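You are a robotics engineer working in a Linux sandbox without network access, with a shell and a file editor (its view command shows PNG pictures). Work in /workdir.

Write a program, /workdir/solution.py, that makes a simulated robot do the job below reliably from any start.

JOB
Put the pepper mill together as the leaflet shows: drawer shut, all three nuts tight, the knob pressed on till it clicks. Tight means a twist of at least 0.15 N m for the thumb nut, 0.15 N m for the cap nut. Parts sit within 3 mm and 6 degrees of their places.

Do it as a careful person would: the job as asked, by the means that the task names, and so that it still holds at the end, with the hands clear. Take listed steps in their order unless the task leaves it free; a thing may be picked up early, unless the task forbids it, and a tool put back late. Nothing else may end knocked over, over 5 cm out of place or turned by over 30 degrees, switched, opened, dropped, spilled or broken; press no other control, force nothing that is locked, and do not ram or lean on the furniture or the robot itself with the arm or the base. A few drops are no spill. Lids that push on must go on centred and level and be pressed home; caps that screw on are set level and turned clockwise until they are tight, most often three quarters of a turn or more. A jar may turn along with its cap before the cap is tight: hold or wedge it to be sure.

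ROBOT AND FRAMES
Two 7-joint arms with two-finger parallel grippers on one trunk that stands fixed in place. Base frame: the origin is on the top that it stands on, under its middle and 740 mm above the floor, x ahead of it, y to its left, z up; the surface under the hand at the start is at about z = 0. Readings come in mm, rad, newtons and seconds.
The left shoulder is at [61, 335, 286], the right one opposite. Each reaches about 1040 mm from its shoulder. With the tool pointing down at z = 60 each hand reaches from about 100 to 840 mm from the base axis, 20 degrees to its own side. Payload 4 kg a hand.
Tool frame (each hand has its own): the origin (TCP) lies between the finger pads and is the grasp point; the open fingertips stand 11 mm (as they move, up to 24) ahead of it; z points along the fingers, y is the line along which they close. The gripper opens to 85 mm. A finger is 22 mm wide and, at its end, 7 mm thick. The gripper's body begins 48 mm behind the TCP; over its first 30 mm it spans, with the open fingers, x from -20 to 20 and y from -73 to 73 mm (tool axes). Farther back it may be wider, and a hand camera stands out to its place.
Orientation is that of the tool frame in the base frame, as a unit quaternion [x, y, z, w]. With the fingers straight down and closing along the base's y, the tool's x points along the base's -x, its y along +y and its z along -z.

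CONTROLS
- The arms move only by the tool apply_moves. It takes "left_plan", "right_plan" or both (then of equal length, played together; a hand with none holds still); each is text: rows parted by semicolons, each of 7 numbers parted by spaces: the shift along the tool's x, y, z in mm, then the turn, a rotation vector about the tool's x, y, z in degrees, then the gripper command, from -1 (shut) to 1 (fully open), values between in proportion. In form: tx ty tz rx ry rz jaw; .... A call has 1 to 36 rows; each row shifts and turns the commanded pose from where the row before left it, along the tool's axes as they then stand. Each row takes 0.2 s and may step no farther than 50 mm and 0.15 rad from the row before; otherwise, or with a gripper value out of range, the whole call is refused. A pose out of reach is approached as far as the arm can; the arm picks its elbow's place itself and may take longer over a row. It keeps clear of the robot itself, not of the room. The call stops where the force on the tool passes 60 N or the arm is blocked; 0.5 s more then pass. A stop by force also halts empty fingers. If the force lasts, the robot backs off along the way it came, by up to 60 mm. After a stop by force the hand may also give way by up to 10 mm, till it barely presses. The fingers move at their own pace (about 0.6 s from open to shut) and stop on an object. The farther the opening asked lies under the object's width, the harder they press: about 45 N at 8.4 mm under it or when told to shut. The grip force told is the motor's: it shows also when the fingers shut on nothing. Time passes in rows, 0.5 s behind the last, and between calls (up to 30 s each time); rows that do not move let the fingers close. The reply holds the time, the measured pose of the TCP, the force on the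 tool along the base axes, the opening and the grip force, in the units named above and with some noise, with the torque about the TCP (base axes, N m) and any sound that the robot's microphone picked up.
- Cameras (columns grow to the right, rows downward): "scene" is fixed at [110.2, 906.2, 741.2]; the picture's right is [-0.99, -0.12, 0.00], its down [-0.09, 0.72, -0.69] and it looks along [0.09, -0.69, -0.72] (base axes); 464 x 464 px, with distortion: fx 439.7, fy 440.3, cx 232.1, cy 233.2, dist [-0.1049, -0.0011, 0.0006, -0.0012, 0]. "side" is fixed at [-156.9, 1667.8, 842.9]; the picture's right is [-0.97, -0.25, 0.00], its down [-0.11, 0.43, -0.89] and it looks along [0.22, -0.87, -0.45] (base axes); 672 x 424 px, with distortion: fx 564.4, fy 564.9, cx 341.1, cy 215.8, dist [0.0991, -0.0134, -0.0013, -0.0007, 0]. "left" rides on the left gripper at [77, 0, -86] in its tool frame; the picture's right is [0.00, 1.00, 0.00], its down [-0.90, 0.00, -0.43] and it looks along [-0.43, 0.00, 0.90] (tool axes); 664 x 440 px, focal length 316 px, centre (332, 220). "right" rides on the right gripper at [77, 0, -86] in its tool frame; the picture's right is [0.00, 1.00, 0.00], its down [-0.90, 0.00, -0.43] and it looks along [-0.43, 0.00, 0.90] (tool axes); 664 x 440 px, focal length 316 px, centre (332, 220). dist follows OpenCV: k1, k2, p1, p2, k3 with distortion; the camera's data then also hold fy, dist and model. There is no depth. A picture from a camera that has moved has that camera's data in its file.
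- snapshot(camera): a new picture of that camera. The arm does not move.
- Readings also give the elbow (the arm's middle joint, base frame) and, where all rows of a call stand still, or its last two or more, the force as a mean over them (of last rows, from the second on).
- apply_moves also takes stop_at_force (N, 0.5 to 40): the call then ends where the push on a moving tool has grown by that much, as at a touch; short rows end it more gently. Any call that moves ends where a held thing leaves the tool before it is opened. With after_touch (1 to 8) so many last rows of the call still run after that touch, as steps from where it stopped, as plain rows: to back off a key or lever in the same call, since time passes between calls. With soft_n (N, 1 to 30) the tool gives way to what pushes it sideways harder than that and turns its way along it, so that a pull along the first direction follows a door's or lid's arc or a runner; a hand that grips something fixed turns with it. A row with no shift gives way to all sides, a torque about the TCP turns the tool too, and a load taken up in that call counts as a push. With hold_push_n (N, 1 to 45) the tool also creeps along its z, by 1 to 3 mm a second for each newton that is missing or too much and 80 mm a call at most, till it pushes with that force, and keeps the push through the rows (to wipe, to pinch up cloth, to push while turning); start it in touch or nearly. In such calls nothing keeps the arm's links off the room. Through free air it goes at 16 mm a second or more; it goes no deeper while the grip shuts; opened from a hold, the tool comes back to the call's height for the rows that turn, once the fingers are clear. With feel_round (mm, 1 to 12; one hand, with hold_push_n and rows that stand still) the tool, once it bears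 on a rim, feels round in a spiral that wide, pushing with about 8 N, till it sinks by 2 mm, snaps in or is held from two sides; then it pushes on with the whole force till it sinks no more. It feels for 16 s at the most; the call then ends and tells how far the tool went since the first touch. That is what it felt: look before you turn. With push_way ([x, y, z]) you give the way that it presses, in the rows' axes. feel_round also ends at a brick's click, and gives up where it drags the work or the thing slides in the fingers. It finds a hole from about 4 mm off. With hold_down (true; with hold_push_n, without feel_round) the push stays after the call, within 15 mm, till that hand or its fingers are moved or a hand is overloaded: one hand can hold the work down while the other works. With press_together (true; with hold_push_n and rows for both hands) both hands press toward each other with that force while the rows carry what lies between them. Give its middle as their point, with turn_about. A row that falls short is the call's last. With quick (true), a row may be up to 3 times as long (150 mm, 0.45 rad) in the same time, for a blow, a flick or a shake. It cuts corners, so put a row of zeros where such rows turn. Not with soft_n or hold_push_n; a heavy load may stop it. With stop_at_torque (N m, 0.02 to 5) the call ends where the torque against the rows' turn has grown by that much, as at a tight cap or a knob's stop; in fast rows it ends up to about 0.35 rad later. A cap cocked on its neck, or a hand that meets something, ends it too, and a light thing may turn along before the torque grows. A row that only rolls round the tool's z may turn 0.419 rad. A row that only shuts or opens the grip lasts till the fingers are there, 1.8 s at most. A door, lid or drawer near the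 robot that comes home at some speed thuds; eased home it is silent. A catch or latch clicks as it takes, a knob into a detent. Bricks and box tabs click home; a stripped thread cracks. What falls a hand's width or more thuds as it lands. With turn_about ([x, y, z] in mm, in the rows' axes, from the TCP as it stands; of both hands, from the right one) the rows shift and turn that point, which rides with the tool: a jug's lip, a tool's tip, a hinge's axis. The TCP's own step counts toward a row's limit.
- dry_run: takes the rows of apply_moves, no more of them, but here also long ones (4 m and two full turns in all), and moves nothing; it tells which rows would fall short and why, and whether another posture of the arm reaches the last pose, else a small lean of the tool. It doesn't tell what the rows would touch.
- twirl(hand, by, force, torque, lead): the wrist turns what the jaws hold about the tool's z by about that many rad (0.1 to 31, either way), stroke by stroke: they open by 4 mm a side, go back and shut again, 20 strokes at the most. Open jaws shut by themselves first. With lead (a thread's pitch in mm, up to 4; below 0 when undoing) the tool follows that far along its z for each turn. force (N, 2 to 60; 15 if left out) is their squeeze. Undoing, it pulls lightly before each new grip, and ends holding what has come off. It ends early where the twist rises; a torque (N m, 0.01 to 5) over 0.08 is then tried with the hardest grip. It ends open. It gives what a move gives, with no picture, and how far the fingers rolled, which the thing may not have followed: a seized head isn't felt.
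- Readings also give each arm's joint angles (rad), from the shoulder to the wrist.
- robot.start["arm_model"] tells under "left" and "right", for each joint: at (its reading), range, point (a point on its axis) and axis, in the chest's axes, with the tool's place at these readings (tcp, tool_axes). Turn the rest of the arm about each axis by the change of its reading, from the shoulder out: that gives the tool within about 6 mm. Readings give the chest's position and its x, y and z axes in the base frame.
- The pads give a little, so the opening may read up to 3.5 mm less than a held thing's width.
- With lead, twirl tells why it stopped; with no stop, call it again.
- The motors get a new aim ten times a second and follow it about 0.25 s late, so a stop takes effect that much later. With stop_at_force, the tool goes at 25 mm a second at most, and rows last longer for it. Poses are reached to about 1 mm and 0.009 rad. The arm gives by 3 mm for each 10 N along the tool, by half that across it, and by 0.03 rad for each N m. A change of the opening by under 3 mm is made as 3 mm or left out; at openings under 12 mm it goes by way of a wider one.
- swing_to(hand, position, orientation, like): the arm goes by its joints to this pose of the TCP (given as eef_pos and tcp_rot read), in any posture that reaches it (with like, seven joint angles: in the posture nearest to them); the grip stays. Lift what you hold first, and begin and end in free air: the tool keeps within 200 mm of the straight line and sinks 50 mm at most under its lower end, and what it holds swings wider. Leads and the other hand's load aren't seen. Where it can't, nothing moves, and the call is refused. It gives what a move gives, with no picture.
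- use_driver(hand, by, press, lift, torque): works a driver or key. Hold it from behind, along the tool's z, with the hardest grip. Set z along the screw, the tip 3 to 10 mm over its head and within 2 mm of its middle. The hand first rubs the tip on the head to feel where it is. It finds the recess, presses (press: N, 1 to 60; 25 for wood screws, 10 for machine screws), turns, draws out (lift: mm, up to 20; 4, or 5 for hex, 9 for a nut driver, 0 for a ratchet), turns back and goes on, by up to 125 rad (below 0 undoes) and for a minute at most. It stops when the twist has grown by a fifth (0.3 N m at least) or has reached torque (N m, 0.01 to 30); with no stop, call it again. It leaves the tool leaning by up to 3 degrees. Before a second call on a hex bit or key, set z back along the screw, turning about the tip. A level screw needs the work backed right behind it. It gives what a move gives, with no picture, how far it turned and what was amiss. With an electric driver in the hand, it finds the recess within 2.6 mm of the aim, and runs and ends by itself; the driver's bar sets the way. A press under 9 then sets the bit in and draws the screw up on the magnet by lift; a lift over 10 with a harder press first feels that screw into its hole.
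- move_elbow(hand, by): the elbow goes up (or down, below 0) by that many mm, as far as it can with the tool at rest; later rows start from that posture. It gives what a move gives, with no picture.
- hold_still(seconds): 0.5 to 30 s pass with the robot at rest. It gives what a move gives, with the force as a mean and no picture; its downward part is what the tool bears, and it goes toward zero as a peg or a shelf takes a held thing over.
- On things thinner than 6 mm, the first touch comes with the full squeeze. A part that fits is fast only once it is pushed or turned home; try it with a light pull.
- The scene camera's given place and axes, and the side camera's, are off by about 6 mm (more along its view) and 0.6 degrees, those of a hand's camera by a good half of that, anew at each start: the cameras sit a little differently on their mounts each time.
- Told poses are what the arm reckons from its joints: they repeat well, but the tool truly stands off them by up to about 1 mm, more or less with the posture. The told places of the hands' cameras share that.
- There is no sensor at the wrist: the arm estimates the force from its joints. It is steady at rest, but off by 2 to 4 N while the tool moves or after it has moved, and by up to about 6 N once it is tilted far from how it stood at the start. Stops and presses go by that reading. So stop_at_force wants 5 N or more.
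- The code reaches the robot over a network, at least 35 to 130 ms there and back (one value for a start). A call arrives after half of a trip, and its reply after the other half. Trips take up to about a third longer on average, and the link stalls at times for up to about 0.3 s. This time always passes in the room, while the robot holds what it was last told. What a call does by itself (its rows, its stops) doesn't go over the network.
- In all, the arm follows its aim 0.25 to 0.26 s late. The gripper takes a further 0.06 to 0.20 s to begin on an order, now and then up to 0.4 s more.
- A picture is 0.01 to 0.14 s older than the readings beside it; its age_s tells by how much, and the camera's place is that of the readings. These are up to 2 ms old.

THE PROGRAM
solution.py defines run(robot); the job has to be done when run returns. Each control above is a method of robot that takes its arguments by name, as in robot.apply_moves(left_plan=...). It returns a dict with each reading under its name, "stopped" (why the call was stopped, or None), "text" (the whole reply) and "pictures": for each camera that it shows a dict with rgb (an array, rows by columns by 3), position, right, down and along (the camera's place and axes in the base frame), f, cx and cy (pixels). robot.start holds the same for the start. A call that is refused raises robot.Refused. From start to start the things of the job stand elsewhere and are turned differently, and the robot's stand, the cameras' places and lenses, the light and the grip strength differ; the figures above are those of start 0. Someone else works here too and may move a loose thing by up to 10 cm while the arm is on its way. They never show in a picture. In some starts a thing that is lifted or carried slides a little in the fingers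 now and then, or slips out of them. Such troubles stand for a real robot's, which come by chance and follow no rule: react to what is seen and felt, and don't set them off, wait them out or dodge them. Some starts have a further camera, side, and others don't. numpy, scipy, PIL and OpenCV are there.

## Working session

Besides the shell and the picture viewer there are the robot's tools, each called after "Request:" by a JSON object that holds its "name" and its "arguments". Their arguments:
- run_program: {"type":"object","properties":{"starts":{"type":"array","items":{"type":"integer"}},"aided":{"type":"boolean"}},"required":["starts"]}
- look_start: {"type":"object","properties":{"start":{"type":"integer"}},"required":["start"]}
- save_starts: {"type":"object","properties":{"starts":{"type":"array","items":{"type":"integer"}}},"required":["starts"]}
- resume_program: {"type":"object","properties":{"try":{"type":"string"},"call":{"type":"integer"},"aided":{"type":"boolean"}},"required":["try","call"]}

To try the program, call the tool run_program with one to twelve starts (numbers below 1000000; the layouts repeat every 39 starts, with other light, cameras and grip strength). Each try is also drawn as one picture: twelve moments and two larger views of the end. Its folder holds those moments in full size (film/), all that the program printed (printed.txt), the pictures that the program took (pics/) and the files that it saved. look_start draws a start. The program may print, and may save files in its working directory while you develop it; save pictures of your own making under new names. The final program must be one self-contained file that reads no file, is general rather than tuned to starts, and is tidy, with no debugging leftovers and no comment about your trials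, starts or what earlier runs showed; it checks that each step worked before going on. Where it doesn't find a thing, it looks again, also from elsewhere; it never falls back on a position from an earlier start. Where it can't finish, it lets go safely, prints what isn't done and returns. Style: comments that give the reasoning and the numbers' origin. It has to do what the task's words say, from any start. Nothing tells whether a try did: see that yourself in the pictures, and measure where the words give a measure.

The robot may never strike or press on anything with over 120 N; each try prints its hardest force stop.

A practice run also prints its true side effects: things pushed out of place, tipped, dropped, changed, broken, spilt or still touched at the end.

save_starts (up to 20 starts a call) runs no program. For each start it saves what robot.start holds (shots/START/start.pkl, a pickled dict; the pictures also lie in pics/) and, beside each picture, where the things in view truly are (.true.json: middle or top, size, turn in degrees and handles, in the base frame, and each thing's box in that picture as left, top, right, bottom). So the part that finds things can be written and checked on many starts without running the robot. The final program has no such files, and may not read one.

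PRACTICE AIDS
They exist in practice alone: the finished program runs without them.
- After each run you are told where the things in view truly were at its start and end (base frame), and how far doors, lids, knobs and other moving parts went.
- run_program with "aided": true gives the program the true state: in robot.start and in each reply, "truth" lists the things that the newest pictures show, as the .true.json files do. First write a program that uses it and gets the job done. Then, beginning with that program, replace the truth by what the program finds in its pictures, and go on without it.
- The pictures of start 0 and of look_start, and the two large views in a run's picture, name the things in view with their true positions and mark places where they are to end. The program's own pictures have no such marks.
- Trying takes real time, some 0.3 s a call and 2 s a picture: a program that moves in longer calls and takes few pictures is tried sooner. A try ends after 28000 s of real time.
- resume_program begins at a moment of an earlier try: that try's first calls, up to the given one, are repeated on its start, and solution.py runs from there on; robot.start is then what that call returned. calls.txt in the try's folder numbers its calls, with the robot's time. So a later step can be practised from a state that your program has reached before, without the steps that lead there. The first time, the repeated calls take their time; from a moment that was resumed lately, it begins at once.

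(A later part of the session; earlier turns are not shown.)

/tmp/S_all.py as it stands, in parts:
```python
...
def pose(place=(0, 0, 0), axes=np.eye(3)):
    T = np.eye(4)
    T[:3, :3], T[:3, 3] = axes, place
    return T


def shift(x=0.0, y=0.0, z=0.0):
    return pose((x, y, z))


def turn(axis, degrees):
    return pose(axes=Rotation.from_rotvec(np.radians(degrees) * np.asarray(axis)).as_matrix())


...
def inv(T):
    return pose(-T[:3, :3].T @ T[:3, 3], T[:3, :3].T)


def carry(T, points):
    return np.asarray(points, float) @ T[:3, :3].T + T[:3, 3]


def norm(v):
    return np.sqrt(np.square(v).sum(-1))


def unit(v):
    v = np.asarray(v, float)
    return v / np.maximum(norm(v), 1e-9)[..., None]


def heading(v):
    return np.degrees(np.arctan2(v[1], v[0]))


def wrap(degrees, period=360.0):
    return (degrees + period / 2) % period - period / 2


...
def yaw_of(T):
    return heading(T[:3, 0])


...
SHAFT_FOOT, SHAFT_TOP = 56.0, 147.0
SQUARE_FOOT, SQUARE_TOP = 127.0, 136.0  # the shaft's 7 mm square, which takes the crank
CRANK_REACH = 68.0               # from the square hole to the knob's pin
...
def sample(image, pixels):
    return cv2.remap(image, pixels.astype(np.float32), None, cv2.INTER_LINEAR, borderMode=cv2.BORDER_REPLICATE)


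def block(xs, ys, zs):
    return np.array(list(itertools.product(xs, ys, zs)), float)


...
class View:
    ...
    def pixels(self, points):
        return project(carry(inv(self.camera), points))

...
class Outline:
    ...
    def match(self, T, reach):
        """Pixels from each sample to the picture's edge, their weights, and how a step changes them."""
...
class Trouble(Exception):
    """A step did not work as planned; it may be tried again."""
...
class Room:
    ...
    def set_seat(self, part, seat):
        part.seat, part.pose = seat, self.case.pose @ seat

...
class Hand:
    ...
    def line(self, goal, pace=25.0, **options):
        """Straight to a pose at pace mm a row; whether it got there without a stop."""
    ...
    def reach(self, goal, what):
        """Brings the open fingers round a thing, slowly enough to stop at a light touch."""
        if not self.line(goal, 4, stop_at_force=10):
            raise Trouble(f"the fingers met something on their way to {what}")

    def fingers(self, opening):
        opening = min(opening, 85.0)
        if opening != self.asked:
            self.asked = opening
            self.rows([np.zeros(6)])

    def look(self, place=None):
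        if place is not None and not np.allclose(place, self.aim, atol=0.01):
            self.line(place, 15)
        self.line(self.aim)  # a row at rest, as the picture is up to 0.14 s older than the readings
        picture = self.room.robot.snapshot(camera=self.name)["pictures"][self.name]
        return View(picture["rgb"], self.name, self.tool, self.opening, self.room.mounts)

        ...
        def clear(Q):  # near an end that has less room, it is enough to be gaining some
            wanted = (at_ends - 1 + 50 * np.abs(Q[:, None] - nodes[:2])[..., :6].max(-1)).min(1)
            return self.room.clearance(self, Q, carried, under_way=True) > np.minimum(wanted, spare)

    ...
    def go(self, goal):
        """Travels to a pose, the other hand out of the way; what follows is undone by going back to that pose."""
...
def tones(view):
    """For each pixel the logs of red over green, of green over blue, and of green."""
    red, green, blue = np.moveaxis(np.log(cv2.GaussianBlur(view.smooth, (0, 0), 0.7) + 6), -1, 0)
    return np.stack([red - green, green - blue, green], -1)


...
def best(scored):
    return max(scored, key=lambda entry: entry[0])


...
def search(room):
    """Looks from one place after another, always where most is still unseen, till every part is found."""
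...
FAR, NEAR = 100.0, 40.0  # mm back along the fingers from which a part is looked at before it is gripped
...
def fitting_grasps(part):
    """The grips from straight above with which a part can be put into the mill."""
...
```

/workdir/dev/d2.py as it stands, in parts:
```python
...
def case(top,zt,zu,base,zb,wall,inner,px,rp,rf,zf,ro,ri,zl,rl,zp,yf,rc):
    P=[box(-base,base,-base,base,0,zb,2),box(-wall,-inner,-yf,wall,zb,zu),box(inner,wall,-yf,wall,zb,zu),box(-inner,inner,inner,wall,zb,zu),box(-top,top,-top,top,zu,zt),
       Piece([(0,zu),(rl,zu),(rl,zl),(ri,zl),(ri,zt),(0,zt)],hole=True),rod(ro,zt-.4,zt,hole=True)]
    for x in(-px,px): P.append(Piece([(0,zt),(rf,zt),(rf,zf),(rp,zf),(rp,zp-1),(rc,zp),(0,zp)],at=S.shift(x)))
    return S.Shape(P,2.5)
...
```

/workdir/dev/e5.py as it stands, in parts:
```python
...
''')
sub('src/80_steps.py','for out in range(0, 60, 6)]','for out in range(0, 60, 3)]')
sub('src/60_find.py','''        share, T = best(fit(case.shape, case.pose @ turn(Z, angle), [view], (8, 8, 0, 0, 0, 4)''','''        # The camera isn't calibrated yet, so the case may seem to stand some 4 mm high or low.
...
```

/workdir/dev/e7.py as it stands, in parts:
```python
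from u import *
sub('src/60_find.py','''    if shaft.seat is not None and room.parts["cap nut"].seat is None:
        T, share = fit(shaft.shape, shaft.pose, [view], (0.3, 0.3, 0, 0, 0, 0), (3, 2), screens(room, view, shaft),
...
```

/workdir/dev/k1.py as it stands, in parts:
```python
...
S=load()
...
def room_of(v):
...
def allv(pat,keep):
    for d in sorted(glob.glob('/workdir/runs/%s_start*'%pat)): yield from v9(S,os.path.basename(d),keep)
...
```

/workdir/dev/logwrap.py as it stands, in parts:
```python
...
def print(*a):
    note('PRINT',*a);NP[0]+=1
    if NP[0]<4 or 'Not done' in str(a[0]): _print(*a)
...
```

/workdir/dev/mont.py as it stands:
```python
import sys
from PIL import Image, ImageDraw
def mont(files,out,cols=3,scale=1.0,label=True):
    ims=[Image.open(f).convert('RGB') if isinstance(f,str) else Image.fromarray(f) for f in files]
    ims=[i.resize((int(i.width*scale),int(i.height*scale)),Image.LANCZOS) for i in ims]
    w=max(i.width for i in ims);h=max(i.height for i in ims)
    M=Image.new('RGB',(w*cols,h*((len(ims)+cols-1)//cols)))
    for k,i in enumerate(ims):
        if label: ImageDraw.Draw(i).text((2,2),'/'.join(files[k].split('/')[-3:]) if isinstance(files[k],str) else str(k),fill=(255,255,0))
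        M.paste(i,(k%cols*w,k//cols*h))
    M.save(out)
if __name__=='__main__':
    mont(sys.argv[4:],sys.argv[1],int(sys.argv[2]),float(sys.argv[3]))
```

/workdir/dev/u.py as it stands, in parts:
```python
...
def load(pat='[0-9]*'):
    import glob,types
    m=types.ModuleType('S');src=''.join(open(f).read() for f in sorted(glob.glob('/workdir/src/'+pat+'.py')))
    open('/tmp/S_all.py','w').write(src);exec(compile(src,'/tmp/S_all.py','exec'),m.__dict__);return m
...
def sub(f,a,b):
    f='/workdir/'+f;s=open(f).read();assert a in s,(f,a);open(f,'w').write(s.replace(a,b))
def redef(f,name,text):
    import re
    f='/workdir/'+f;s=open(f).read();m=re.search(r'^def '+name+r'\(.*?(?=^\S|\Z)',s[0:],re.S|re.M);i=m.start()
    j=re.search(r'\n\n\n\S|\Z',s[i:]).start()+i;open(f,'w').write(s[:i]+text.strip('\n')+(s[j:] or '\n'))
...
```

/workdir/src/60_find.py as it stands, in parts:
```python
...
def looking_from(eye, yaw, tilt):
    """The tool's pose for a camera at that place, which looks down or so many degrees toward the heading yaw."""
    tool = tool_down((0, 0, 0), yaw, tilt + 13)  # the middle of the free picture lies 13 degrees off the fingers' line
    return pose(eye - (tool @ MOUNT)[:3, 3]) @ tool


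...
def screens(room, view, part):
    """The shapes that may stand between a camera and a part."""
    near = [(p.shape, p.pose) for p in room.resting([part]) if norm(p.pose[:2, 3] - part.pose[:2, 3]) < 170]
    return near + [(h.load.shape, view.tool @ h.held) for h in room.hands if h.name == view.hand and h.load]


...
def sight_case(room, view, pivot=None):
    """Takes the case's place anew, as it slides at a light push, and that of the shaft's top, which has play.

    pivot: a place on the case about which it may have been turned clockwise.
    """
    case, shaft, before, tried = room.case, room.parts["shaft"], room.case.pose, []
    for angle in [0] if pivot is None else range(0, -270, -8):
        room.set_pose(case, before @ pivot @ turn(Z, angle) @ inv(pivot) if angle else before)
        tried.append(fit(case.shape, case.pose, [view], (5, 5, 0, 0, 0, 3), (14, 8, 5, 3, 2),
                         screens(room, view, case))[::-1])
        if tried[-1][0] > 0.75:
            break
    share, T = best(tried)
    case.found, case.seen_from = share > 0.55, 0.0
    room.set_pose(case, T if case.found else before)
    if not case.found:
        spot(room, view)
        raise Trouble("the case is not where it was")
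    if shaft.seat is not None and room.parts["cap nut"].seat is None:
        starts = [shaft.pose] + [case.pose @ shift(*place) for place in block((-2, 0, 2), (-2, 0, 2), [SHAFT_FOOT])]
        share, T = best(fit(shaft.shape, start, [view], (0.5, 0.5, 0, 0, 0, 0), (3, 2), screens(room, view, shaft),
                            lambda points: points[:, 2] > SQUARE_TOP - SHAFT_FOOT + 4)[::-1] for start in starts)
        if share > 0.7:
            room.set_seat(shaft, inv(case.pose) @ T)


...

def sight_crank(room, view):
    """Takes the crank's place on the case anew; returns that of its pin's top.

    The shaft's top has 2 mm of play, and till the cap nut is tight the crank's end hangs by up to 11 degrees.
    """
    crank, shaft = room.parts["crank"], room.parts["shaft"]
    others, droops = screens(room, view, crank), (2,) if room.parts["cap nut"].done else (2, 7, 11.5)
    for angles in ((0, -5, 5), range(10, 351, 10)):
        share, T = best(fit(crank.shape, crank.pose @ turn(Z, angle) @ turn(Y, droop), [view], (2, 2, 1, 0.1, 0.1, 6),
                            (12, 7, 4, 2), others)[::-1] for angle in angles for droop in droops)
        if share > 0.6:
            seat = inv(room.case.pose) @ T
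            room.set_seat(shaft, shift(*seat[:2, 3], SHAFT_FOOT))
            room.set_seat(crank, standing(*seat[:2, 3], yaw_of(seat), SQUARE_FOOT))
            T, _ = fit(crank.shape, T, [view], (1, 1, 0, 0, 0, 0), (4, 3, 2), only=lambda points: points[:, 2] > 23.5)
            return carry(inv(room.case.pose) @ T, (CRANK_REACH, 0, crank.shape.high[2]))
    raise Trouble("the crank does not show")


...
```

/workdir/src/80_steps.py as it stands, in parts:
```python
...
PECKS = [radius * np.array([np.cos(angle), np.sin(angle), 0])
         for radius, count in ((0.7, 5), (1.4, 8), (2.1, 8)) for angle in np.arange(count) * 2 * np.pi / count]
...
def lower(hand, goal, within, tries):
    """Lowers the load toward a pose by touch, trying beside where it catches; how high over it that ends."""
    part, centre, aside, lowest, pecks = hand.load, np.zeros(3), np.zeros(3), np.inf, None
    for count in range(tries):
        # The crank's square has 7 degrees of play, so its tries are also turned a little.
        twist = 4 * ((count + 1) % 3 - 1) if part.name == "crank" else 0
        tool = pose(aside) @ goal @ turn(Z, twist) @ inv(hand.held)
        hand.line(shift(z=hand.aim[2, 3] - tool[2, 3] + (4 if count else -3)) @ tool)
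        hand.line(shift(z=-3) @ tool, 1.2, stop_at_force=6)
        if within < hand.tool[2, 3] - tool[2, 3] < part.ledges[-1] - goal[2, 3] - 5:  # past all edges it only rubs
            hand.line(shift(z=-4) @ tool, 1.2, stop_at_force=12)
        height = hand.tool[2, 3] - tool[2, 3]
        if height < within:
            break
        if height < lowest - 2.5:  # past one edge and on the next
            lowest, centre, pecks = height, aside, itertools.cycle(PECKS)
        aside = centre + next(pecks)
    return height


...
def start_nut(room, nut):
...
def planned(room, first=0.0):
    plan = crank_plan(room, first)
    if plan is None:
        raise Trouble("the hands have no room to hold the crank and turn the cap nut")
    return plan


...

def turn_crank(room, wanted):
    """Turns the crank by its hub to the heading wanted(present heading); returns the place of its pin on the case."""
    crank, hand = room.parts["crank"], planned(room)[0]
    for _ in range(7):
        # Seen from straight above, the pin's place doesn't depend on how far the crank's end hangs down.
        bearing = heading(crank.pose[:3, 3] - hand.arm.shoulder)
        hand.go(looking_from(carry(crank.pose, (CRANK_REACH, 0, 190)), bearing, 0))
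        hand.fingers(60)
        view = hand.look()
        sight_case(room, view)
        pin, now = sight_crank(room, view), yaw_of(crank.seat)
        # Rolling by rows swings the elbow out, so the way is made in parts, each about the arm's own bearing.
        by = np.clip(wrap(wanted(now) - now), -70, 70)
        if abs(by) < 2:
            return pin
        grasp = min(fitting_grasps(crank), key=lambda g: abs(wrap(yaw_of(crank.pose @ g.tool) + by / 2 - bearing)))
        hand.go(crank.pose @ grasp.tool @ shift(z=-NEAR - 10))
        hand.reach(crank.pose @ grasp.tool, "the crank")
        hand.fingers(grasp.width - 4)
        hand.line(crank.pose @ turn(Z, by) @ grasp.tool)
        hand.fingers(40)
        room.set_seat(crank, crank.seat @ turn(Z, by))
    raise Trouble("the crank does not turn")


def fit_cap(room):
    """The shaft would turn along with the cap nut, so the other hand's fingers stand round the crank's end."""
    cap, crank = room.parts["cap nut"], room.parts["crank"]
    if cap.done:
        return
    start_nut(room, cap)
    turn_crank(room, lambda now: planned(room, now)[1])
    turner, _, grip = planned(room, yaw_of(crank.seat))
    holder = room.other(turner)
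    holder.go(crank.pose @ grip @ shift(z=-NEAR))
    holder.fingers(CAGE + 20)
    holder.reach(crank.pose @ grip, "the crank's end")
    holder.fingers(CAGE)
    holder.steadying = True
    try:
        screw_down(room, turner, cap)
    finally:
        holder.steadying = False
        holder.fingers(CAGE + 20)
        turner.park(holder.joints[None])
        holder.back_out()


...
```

View /workdir/pics/k.png

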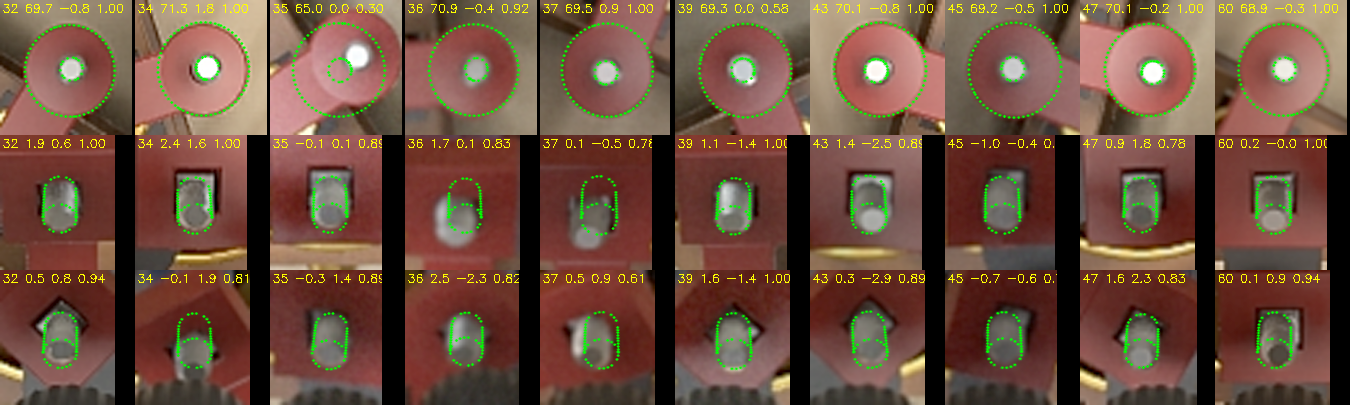

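```bash
cd /workdir/dev && cp /tmp/60_before.py ../src/60_find.py && cat > e8.py <<'EOF'
from u import *
sub('src/60_find.py','''if shaft.seat is not None and room.parts["cap nut"].seat is None:''','''if shaft.seat is not None and room.parts["crank"].seat is None:''')
redef('src/60_find.py','sight_crank','''
def look_down(room, hand, place):
    """A picture from straight above a place on the case, in which a wrong height makes no error sideways."""
    eye = carry(room.case.pose, place) + 165 * Z
    hand.go(looking_from(eye, heading(room.case.pose[:3, 3] - hand.arm.shoulder), 0))
    hand.fingers(60)
    view = hand.look()
    sight_case(room, view)
    return view


def crank_at(yaw):
    """The crank's pose on the case for a heading. Its weight leans the shaft that way by half the play."""
    return turn(Z, yaw) @ shift(1.3, 0, SQUARE_FOOT)


def sight_crank(room, view):
    """Takes the crank's heading on the case anew. Till the cap nut is tight, its end hangs by up to 12 degrees."""
    crank = room.parts["crank"]
    others, droops = screens(room, view, crank), (2,) if room.parts["cap nut"].done else (2, 7, 11.5)
    for angles in ((0, -5, 5), range(10, 351, 10)):
        starts = [crank_at(yaw_of(crank.seat) + angle) @ turn(Y, droop) for angle in angles for droop in droops]
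        share, T = best(fit(crank.shape, room.case.pose @ start, [view], (1.5, 1.5, 1, 0.1, 0.1, 6), (12, 7, 4, 2),
                            others)[::-1] for start in starts)
        if share > 0.55:
            return room.set_seat(crank, crank_at(yaw_of(inv(room.case.pose) @ T)))
    raise Trouble("the crank does not show")


def sight_tip(room, view, near):
    """Where the pin or the shaft's end is, within 6 mm of a place on the case: it is a grey spot in the red crank."""
    offsets = np.arange(-14, 14.1, 0.2)
    cells = block(offsets, offsets, [0]).reshape(len(offsets), -1, 3)
    red = sample(tones(view), view.pixels(carry(room.case.pose, near + cells)))[..., 0]
    greyer = ndimage.gaussian_filter(red, 18) - ndimage.gaussian_filter(red, 10)
    within = norm(cells) < 6
    return near + cells[within][greyer[within].argmax()]
''')
redef('src/80_steps.py','turn_crank','''
def turn_crank(room, wanted):
    """Turns the crank by its hub to the heading wanted(present heading); returns the place of its pin on the case."""
    crank, hand = room.parts["crank"], planned(room)[0]
    pin = (CRANK_REACH, 0, crank.shape.high[2] - 2)
    for _ in range(7):
        view = look_down(room, hand, carry(crank.seat, pin))
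        sight_crank(room, view)
        # Rolling by rows swings the elbow out, so the way is made in parts, each about the arm's own bearing.
        now, bearing = yaw_of(crank.seat), heading(crank.pose[:3, 3] - hand.arm.shoulder)
        by = np.clip(wrap(wanted(now) - now), -70, 70)
        if abs(by) < 2:
            return sight_tip(room, view, carry(crank.seat, pin))
        grasp = min(fitting_grasps(crank), key=lambda g: abs(wrap(yaw_of(crank.pose @ g.tool) + by / 2 - bearing)))
        hand.go(crank.pose @ grasp.tool @ shift(z=-NEAR - 10))
        hand.reach(crank.pose @ grasp.tool, "the crank")
        hand.fingers(grasp.width - 4)
        room.set_seat(crank, crank_at(now + by))
        hand.line(crank.pose @ grasp.tool)
        hand.fingers(40)
    raise Trouble("the crank does not turn")
''')
sub('src/80_steps.py','''        return
    start_nut(room, cap)
''','''        return
    if cap.seat is None:  # under the crank's weight the shaft has leant over
        top = sight_tip(room, look_down(room, planned(room)[0], SHAFT_TOP * Z), SQUARE_TOP * Z)
        room.set_seat(room.parts["shaft"], shift(*top[:2], SHAFT_FOOT))
        start_nut(room, cap)
''')
sub('src/80_steps.py','''        if height < lowest - 2.5:  # past one edge and on the next
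            lowest, centre, pecks = height, aside, itertools.cycle(PECKS)
''','''        if height < lowest - 0.5:  # on a chamfer or on the next edge: go on round here, first the same way
            onward = 0.3 * unit(aside - centre)
            lowest, centre, pecks = height, aside, itertools.cycle(sorted(PECKS, key=lambda peck: norm(peck - onward)))
''')
EOF
python3 e8.py; cat > k8.py <<'EOF'
from k1 import *
SH=[];_f=S.fit
def fit(*a,**k):
    r=_f(*a,**k);SH.append(r[1]);return r
S.fit=fit;last={};sh=[]
for v in allv('013',lambda P:P['stack'][-1]=='turn_crank'):
    room=room_of(v);S.sight_case(room,v);room.parts['cap nut'].done='fit_knob' in v.P['stack'];SH.clear();S.sight_crank(room,v);c=room.parts['crank']
    t=[t for t in v.P['truth'] if t['name']=='crank'][0];sh.append((max(SH),S.wrap(S.yaw_of(c.pose)-t['yaw'])))
    last[v.s[9:]]=np.round(S.sight_tip(room,v,S.carry(c.seat,(68,0,22)))[:2],1).tolist()
print(last);print(np.round(np.percentile(sh,[0,10,50,90,100],axis=0).T,2))
EOF
python3 k8.py
```

```text
{'32': [69.5, -0.7], '34': [71.1, 1.7], '35': [69.3, 0.5], '36': [70.5, -0.6], '37': [69.3, 0.9], '39': [69.1, -0.0], '43': [69.9, -0.9], '45': [69.1, -0.5], '47': [70.1, 0.0], '60': [68.9, -0.3]}
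[[ 0.68  0.73  0.77  0.88  0.93]
 [-1.17 -0.95 -0.25  0.28  0.82]]
```

```bash
cd /workdir/dev && cat > drops.py <<'EOF'
import glob,re,pickle,numpy as np,sys
for d in sorted(glob.glob('/workdir/runs/%s_start*'%sys.argv[1])):
    L=open(d+'/log.txt').read().split('\n');R=[];takes=0
    for i,l in enumerate(L):
        m=re.match(r'(\d+) (\d+)s (\w+) . (\{.*?\})?\[(.*?)\] .* w([\d.]+) ',l)
        if m:
            R.append((int(m[1]),int(m[2]),m[3],m[4],np.array(eval(m[5])),float(m[6])))
            takes+=bool(m[4] and "force': 10" in m[4])
        if 'slipped out' in l:
            j=max(k for k,r in enumerate(R) if r[3] and "force': 10" in r[3])
            fs=sorted(glob.glob(d+'/v/*.pkl'));c=None
            for f in [f for f in fs if int(f[-8:-4])<R[-1][0]][-1:]: c=pickle.load(open(f,'rb'))['parts']['case'][0][:2,3]
            print(d[14:].replace('_start','/'),re.search('the (.*) has',l)[1],'take',takes,'dt',R[-1][1]-R[j+1][1],'path %.0f'%sum(np.linalg.norm(a[4]-b[4]) for a,b in zip(R[j+1:],R[j+2:])),'z',R[-1][4][2],'from case %.0f'%np.linalg.norm(R[-1][4][:2]-c))
EOF
python3 drops.py '0[01][0139]' 2>&1 | tail -14; sed -n '/^def from_part/,/^$/p' ../src/30_arm.py
```

```text
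Traceback (most recent call last):
  File "/workdir/dev/drops.py", line 3, in <module>
    L=open(d+'/log.txt').read().split('\n');R=[];takes=0
      ~~~~^^^^^^^^^^^^^^
FileNotFoundError: [Errno 2] No such file or directory: '/workdir/runs/003_start0/log.txt'
def from_part(points, part):
    p = carry(inv(part.pose), points)
    shape = part.shape
    if part.name == "case":
        p[..., 0] = np.abs(p[..., 0])
        return np.min([from_box(p, shape.low, np.array([62, 62, 10])),
                       from_box(p, np.array([-59, -59, 0]), np.array([59, 59, 70])),
                       from_rod(p, (POST_X, 0, 70), (POST_X, 0, POST_TOP - 3), 3)], 0)
    if part.name == "shaft":
        return np.minimum(from_rod(p, (0, 0, 10), (0, 0, 86), 5), norm(p - (0, 0, 8)) - 15)
    if part.symmetry == 0:
        return from_box(np.stack([norm(p[..., :2]), p[..., 2]], -1), shape.low[1:], shape.high[1:])
    return from_box(p, shape.low, shape.high)
```

```bash
cd /workdir; wc -l src/*.py; cat src/00_head.py src/10_shape.py src/15_parts.py
```

```text
    84 src/00_head.py
   140 src/10_shape.py
   121 src/15_parts.py
   172 src/20_view.py
   141 src/30_arm.py
   308 src/40_hand.py
   218 src/50_spot.py
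   295 src/60_find.py
   220 src/70_handle.py
   454 src/80_steps.py
    44 src/90_run.py
  2197 total
import copy
import heapq
import itertools
from collections import namedtuple
from contextlib import contextmanager, suppress

import cv2
import numpy as np
from scipy import ndimage
from scipy.spatial.distance import cdist
from scipy.spatial.transform import Rotation

HANDS = ("left", "right")
X, Y, Z = np.eye(3)


# ----------------------------------------------------------------------------
# Poses: 4 x 4 matrices, in mm and (where given as numbers) degrees
# ----------------------------------------------------------------------------

def pose(place=(0, 0, 0), axes=np.eye(3)):
    T = np.eye(4)
    T[:3, :3], T[:3, 3] = axes, place
    return T


def shift(x=0.0, y=0.0, z=0.0):
    return pose((x, y, z))


def turn(axis, degrees):
    return pose(axes=Rotation.from_rotvec(np.radians(degrees) * np.asarray(axis)).as_matrix())


def nudge(step):
    """The pose of a small step: three mm and a rotation vector in rad."""
    return pose(step[:3], Rotation.from_rotvec(step[3:]).as_matrix())


def step_of(T):
    return np.r_[T[:3, 3], Rotation.from_matrix(T[:3, :3]).as_rotvec()]


def inv(T):
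    return pose(-T[:3, :3].T @ T[:3, 3], T[:3, :3].T)


def carry(T, points):
    return np.asarray(points, float) @ T[:3, :3].T + T[:3, 3]


def norm(v):
    return np.sqrt(np.square(v).sum(-1))


def unit(v):
    v = np.asarray(v, float)
    return v / np.maximum(norm(v), 1e-9)[..., None]


def heading(v):
    return np.degrees(np.arctan2(v[1], v[0]))


def wrap(degrees, period=360.0):
    return (degrees + period / 2) % period - period / 2


def lean(T):
    """Degrees between a pose's z and straight up."""
    return np.degrees(np.arccos(np.clip(T[2, 2], -1, 1)))


def standing(x, y, yaw=0.0, z=0.0):
    return shift(x, y, z) @ turn(Z, yaw)


def yaw_of(T):
    return heading(T[:3, 0])


def tool_down(place, yaw, tilt=0.0):
    """Fingers down, the camera's side of the hand toward the heading yaw; a tilt swings them that way."""
    return pose(place) @ turn(Z, yaw) @ turn(X, 180) @ turn(Y, tilt)


# ----------------------------------------------------------------------------
# Shapes: what the pictures are compared with
# ----------------------------------------------------------------------------

class Piece:
    """A profile of (r, z) corners swept round a rectangle of half sizes a, b.

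    With a = b = 0 that is a turned part, with a thin profile a box. The
    profile runs outward along the bottom, up the outside and back in.
    """
    CELL = 0.1  # mm: the raster of the profile, for the inside test

    def __init__(self, profile, a=0.0, b=0.0, at=np.eye(4), hole=False):
        self.profile, self.half = np.array(profile, float), np.array([a, b])
        self.at, self.back, self.hole = at, inv(at), hole
        self.low = np.array([0.0, self.profile[:, 1].min() - self.CELL])
        cells = np.round((self.profile - self.low) / self.CELL).astype(np.int32)
        self.raster = np.zeros(cells.max(0)[::-1] + 2, np.uint8)
        cv2.fillPoly(self.raster, [cells], 1)

    def inside(self, points):
        p = carry(self.back, points)
        r = norm(np.maximum(np.abs(p[..., :2]) - self.half, 0))
        rows, cols = self.raster.shape
        row = np.clip((p[..., 2] - self.low[1]) / self.CELL + 0.5, 0, rows - 1).astype(int)
        return self.raster[row, np.minimum(r / self.CELL + 0.5, cols - 1).astype(int)] > 0

    def outline(self, count):
        """Points of the rectangle, the outward way at each, and that of the facet after it."""
        if self.half.any():
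            per = 2 if self.profile[:, 0].max() < 0.1 else 5
            angles = np.concatenate([np.linspace(k, k + 1, per) for k in range(4)]) * np.pi / 2
            base = np.repeat([[1, 1], [-1, 1], [-1, -1], [1, -1]], per, 0) * self.half
        else:
            angles = np.arange(count) * 2 * np.pi / count
            base = np.zeros((count, 2))
        between = (angles + np.r_[angles[1:], 2 * np.pi]) / 2
        ways = [np.c_[np.cos(a), np.sin(a), 0 * a] for a in (angles, between)]
        return np.c_[base, 0 * angles], ways[0], ways[1]

    def corners(self, count=12):
        base, out, _ = self.outline(count)
        return carry(self.at, [base + r * out + z * Z for r, z in self.profile])

    def edges(self, spacing):
        """Samples of all facet edges: point, direction and the normals on both sides."""
        count = 4 * int(np.clip(self.profile[:, 0].max() * np.pi / 2 / spacing, 6, 16))
        base, out, facet = self.outline(count)
        rings = [base + r * out + z * Z for r, z in self.profile]
        run = unit(np.roll(self.profile, -1, 0) - self.profile)
        normals = [dz * facet - dr * Z for dr, dz in run]
        lines = []
        for i, (r, _) in enumerate(self.profile):
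            ring, above = rings[i], rings[(i + 1) % len(rings)]
            if r > 0:
                lines += zip(ring, np.roll(ring, -1, 0), normals[i - 1], normals[i])
            if abs(run[i, 1]) > 0.01 and max(r, self.profile[(i + 1) % len(rings), 0]) > 0:
                every = 2 if len(ring) == 8 else 1  # a box's corner is one sharp edge
                lines += list(zip(ring, above, np.roll(normals[i], every, 0), normals[i]))[every - 1::every]
        samples, owed = [], 0.0
        for p, q, n1, n2 in lines:
            owed += norm(q - p) / spacing
            n = max(round(owed), 0)
            owed -= n
            samples += [(p + (q - p) * (k + 0.5) / n, unit(q - p), n1, n2) for k in range(n)]
        samples = np.array(samples) @ self.at[:3, :3].T
        samples[:, 0] += self.at[:3, 3]
        return samples


def box(x0, x1, y0, y1, z0, z1, r=0.0, hole=False):
    """A box, its edges rounded by r."""
    if r:
        arc = [(r * np.sin(a) + 0.01, r - r * np.cos(a)) for a in np.radians([0, 30, 60, 90])]
    else:
        arc = [(0.01, 0)]
    profile = [(0, z0)] + [(d, z0 + h) for d, h in arc] + [(d, z1 - h) for d, h in arc[::-1]] + [(0, z1)]
    return Piece(profile, (x1 - x0) / 2 - r, (y1 - y0) / 2 - r, shift((x0 + x1) / 2, (y0 + y1) / 2), hole)


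def rod(r, z0, z1, x=0.0, hole=False):
    return Piece([(0, z0), (r, z0), (r, z1), (0, z1)], at=shift(x), hole=hole)


class Shape:
    """Pieces joined, with holes taken out; z = 0 is where it stands."""

    def __init__(self, pieces, spacing=1.5):
        self.solids = [p for p in pieces if not p.hole]
        self.holes = [p for p in pieces if p.hole]
        # Neighbouring rings of corners span convex slabs, which together give its silhouette.
        self.slabs = [np.r_[a, b] for rings in (p.corners() for p in self.solids) for a, b in zip(rings, rings[1:])
                      if norm((a - b).mean(0)) > 0.5]
        self.hull = np.concatenate([p.corners().reshape(-1, 3) for p in self.solids])
        self.low, self.high = self.hull.min(0), self.hull.max(0)
        self.middle = (self.low + self.high) / 2
        cells = self.low + (self.high - self.low) * (np.indices((24, 24, 24)).reshape(3, -1).T + 0.5) / 24
        self.bulk = cells[self.inside(cells)].mean(0)
        self.radius = norm(self.hull - self.bulk).max()
        kept = []
        for piece in pieces:
            samples = piece.edges(spacing)
            within = samples[:, 0] - 0.25 * (samples[:, 2] + samples[:, 3])
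            covered = np.zeros(len(samples), bool)
            for other in self.solids if piece.hole else pieces:
                if other is not piece:
                    covered |= other.inside(within)
            samples = samples[covered == piece.hole]
            sharp = (samples[:, 2] * samples[:, 3]).sum(1) < 0.6
            kept.append((samples, sharp, np.full(len(samples), piece.hole)))
        self.samples, self.sharp, self.of_hole = (np.concatenate(c) for c in zip(*kept))
        points = self.samples[:, 0]
        self.sparse = points[np.unique(np.round(points / 14), axis=0, return_index=True)[1]]

    def inside(self, points):
        found = np.any([p.inside(points) for p in self.solids], 0)
        for hole in self.holes:
            found &= ~hole.inside(points)
        return found

    def hides(self, points, eye):
        """Whether the shape stands between each point and the eye (all in its own frame)."""
        way = unit(eye - points) + 1e-9
        t0, t1 = (self.low - points) / way, (self.high - points) / way
        near = np.maximum(np.minimum(t0, t1).max(1), 1.0)
        far = np.minimum(np.maximum(t0, t1).min(1), norm(eye - points))
        hidden = far > near
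        t = near[hidden, None] + (far - near)[hidden, None] * np.linspace(0.01, 0.99, 24) ** 1.5
        hidden[hidden] = self.inside(points[hidden, None] + t[..., None] * way[hidden, None]).any(1)
        return hidden

    def seen_edges(self, eye):
        """Points and directions of the outline and the sharp edges that show from the eye."""
        point, along, n1, n2 = self.samples.transpose(1, 0, 2)
        front1, front2 = ((eye - point) * n1).sum(1) > 0, ((eye - point) * n2).sum(1) > 0
        shown = np.where(self.of_hole, self.sharp, (front1 != front2) | (self.sharp & front1))
        shown[shown] = ~self.hides((point + 0.15 * (n1 + n2))[shown], eye)
        return point[shown], along[shown]


# ----------------------------------------------------------------------------
# The mill: its parts as measured in close pictures, their places as the leaflet shows them
# ----------------------------------------------------------------------------

POST_X, POST_TOP = 46.0, 121.0   # the two threaded posts, in the case's frame
SHAFT_FOOT, SHAFT_TOP = 56.0, 147.0
SQUARE_FOOT, SQUARE_TOP = 127.0, 136.0  # the shaft's 7 mm square, which takes the crank
CRANK_REACH = 68.0               # from the square hole to the knob's pin
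RUN_DOWN = 6.0                   # a nut rests this high on its thread's first turn; the pitch is 1 mm


def case_shape():
    posts = [Piece([(0, 70), (6.9, 70), (6.9, 73.2), (2.9, 73.2), (2.9, 119.5), (1.8, POST_TOP), (0, POST_TOP)],
                   at=shift(x)) for x in (-POST_X, POST_X)]
    seat = Piece([(0, 51.7), (15.9, 51.7), (15.9, 57.8), (20.9, 57.8), (20.9, 70), (0, 70)], hole=True)
    return Shape([box(-62, 62, -62, 62, 0, 10, 2), box(-55, -43, -55, 55, 10, 52), box(43, 55, -55, 55, 10, 52),
                  box(-44, 44, 43, 55, 10, 52), box(-59, 59, -59, 59, 52, 70),
                  seat, rod(23.7, 69.6, 70, hole=True)] + posts, 2.5)


def drawer_shape():
    wall = [(0, 0), (3.4, 0), (4.8, 0.6), (5.4, 2), (5.4, 33.2), (5.1, 34.2), (4.4, 34.9), (3.4, 35.2), (2, 35.2),
            (1, 34.9), (0.3, 34.2), (0.11, 33.2), (0.11, 4), (0, 4)]
    knob = [(0, 42), (4.2, 42), (4.2, 51), (8.6, 51), (8.6, 60.5), (7.1, 62), (0, 62)]
    return Shape([Piece(wall, 36.6, 42.7, shift(0, 13.9)), box(-49, 49, -42, -34.2, 0, 39.6, 2),
                  Piece(knob, at=shift(z=21) @ turn(X, 90))], 2.5)


def shaft_shape():
    """The square is drawn round: it is too small and shiny to be seen, and is felt for instead."""
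    return turned((0, 0), (12.5, 0), (13.5, 1), (13.5, 6), (6, 22.5), (5, 25), (5, 71), (4, 71), (4, 80),
                  (2.9, 80), (2.9, 90), (2, 91), (0, 91))


def bridge_shape():
    return Shape([box(-57, 57, -11, 11, 0, 10), rod(5.65, 0, 10, hole=True),
                  rod(3.7, 0, 10, POST_X, hole=True), rod(3.7, 0, 10, -POST_X, hole=True)])


def crank_shape():
    pin = Piece([(0, 9), (2.9, 9), (2.9, 23.2), (2.3, 24), (0, 24)], at=shift(CRANK_REACH))
    return Shape([box(-11, 11, -11, 11, 0, 9), box(10, CRANK_REACH, -6.8, 6.8, 0, 8.9), rod(9.9, 0, 9, CRANK_REACH),
                  pin, box(-3.9, 3.9, -3.9, 3.9, 0, 9, hole=True)], 1.2)


def turned(*profile):
    return Shape([Piece(profile)], 1.2 if max(profile)[0] < 15 else 1.8)


# A place for the fingers: the middle of where they touch, the width there, and the line along which
# they close (None: any line across a turned part).
Hold = namedtuple("Hold", "point width across", defaults=[None])

# A way to lie on the table after a fall: tipped about an own axis by so many degrees. Turned back
# by the second angle and let go, the part comes to stand, or at least to lie on its side.
Rest = namedtuple("Rest", "axis tipped back")
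UPRIGHT, ON_SIDE, ON_HEAD = Rest(Y, 0, 0), Rest(Y, 90, 90), Rest(Y, 180, 90)


class Part:
    """One loose part: what it is like, where it belongs and where it was last seen."""

    def __init__(self, name, shape, colour, symmetry, goal, holds, tips, ledges=(), rests=()):
        self.name, self.shape, self.rests = name, shape, [UPRIGHT, *rests]
        self.colour, self.fill = colour  # the colour's name, and the share of its outline that shows in it
        self.symmetry = symmetry  # degrees after which it looks the same again; 0 if it is round
        self.goal = goal          # its final pose in the case's frame
        self.holds = holds        # it is fitted by the first, from above
        self.tips = tips          # the fingertips then end at this height on it, clear of what lies under it
        self.ledges = ledges      # heights of its foot at which it may catch on its way down
        self.pose = None          # where it was last seen
        self.found = False        # whether it is taken to be there still
        self.seen_from = np.inf   # mm from which that was; a nearer picture tells it better
        self.unsure = name == "case"  # how it lies, or which way it faces, is yet to be settled by close looks
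        self.wound = 0.0          # rad by which a nut has been turned down
        self.seat = None          # once it is on the mill, its pose in the case's frame
        self.done = False         # home, and for a nut tight


def mill_parts():
    """The parts by name, in the leaflet's order."""
    ring = turned((14.3, 0), (19.5, 0), (19.9, 1), (19.9, 19), (19.4, 22), (16.7, 22), (14.3, 8.8))
    hopper = turned((20.7, 0), (24.5, 0), (24.5, 11), (34, 27.6), (35.3, 28), (35.7, 28.8), (35.5, 29.4),
                    (35.1, 29.8), (34.5, 30), (33.7, 29.6), (33.3, 28.8), (20.7, 11.6))
    thumb = turned((3.1, 0), (7.5, 0), (7.5, 3), (10.85, 4.3), (10.85, 13), (9.95, 14), (3.1, 14))
    spacer = turned((5.2, 0), (8.9, 0), (8.9, 17), (5.2, 17))
    cap = turned((3.3, 0), (8.1, 0), (10.8, 2.8), (10.8, 12.5), (8.4, 17), (4, 18.7), (0, 19), (0, 13), (3.3, 13))
    knob = turned((3.2, 0), (7.5, 0), (7.5, 2), (12.9, 12.4), (12.9, 22.8), (11, 26), (6.5, 30), (0, 30), (0, 16),
                  (3.2, 16))
    on_shaft = (SHAFT_TOP, SQUARE_TOP, SQUARE_FOOT)
    parts = [
        # The case is held with one finger in the burr's seat and one outside its top, or by a post.
        Part("case", case_shape(), ("warm", 0.7), 360, np.eye(4),
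             [Hold((0, y, 65), 41.8, Y) for y in (38.1, -38.1)] + [Hold((x, 0, 88), 6, X) for x in (46, -46)], 60),
        Part("drawer", drawer_shape(), ("warm", 0.92), 360, shift(0, -20.8, 10),
             [Hold((0, -57.5, 21), 17.2, X)] + [Hold((x, 5, 22), 5.4, X) for x in (39.3, -39.3)]
             + [Hold((x, 10, 17.6), 35.2, Z) for x in (36, -36)] + [Hold((0, -57.5, 21), 17.2, Z)],
             14, [], [Rest(Y, 85, 85), Rest(-Y, 85, 85)]),
        Part("ring burr", ring, ("steel", 0.45), 0, shift(z=58), [Hold((0, 0, 11), 40)], 12, [70],
             [ON_SIDE, ON_HEAD]),
        Part("shaft", shaft_shape(), ("steel", 0.65), 0, shift(z=SHAFT_FOOT), [Hold((0, 0, 48), 10)], 54, [80, 66],
             [Rest(Y, 97, 97)]),
        Part("hopper", hopper, ("brass", 0.6), 0, shift(z=70), [Hold((0, 0, 28.5), 72), Hold((0, 0, 4), 49)], 21,
             [80], [Rest(Y, 68, 68), Rest(Y, 180, 112)]),
        Part("bridge", bridge_shape(), ("black", 0.95), 180, shift(z=100),
             [Hold((x, 0, 6), 22, Y) for x in (0, 45, -45)] + [Hold((20, 0, 5), 10, Z)],
             2, [*on_shaft, POST_TOP], [Rest(X, 90, 45)]),
        *(Part(f"thumb nut {k}", thumb, ("brass", 0.9), 0, shift(x, 0, 110), [Hold((0, 0, 9), 21.8)], 4.5,
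               [POST_TOP], [ON_SIDE, ON_HEAD]) for k, x in ((1, POST_X), (2, -POST_X))),
        Part("spacer", spacer, ("blue", 0.6), 0, shift(z=110), [Hold((0, 0, 8.5), 17.8)], 3, on_shaft, [ON_SIDE]),
        Part("crank", crank_shape(), ("red", 0.9), 360, shift(z=SQUARE_FOOT),
             [Hold((0, 0, 5), 22, Y), Hold((35, 0, 5), 14, Y), Hold((35, 0, 4.5), 9, Z), Hold((CRANK_REACH, 0, 17), 6)],
             1.8, on_shaft[:2], [Rest(X, 90, 45), Rest(-X, 90, 45), Rest(Y, 169, 98)]),
        Part("cap nut", cap, ("black", 0.95), 0, shift(z=138), [Hold((0, 0, 8), 21.8)], 4, [SHAFT_TOP],
             [Rest(Y, 46, 46), ON_SIDE, Rest(Y, 118, 28), Rest(Y, 162, 72), ON_HEAD]),
        Part("knob", knob, ("wood", 0.9), 0, shift(CRANK_REACH, 0, SQUARE_TOP), [Hold((0, 0, 17), 26)], 9, [151],
             [Rest(Y, 67, 67), ON_SIDE, Rest(Y, 136, 46), ON_HEAD]),
    ]
    return {part.name: part for part in parts}
```

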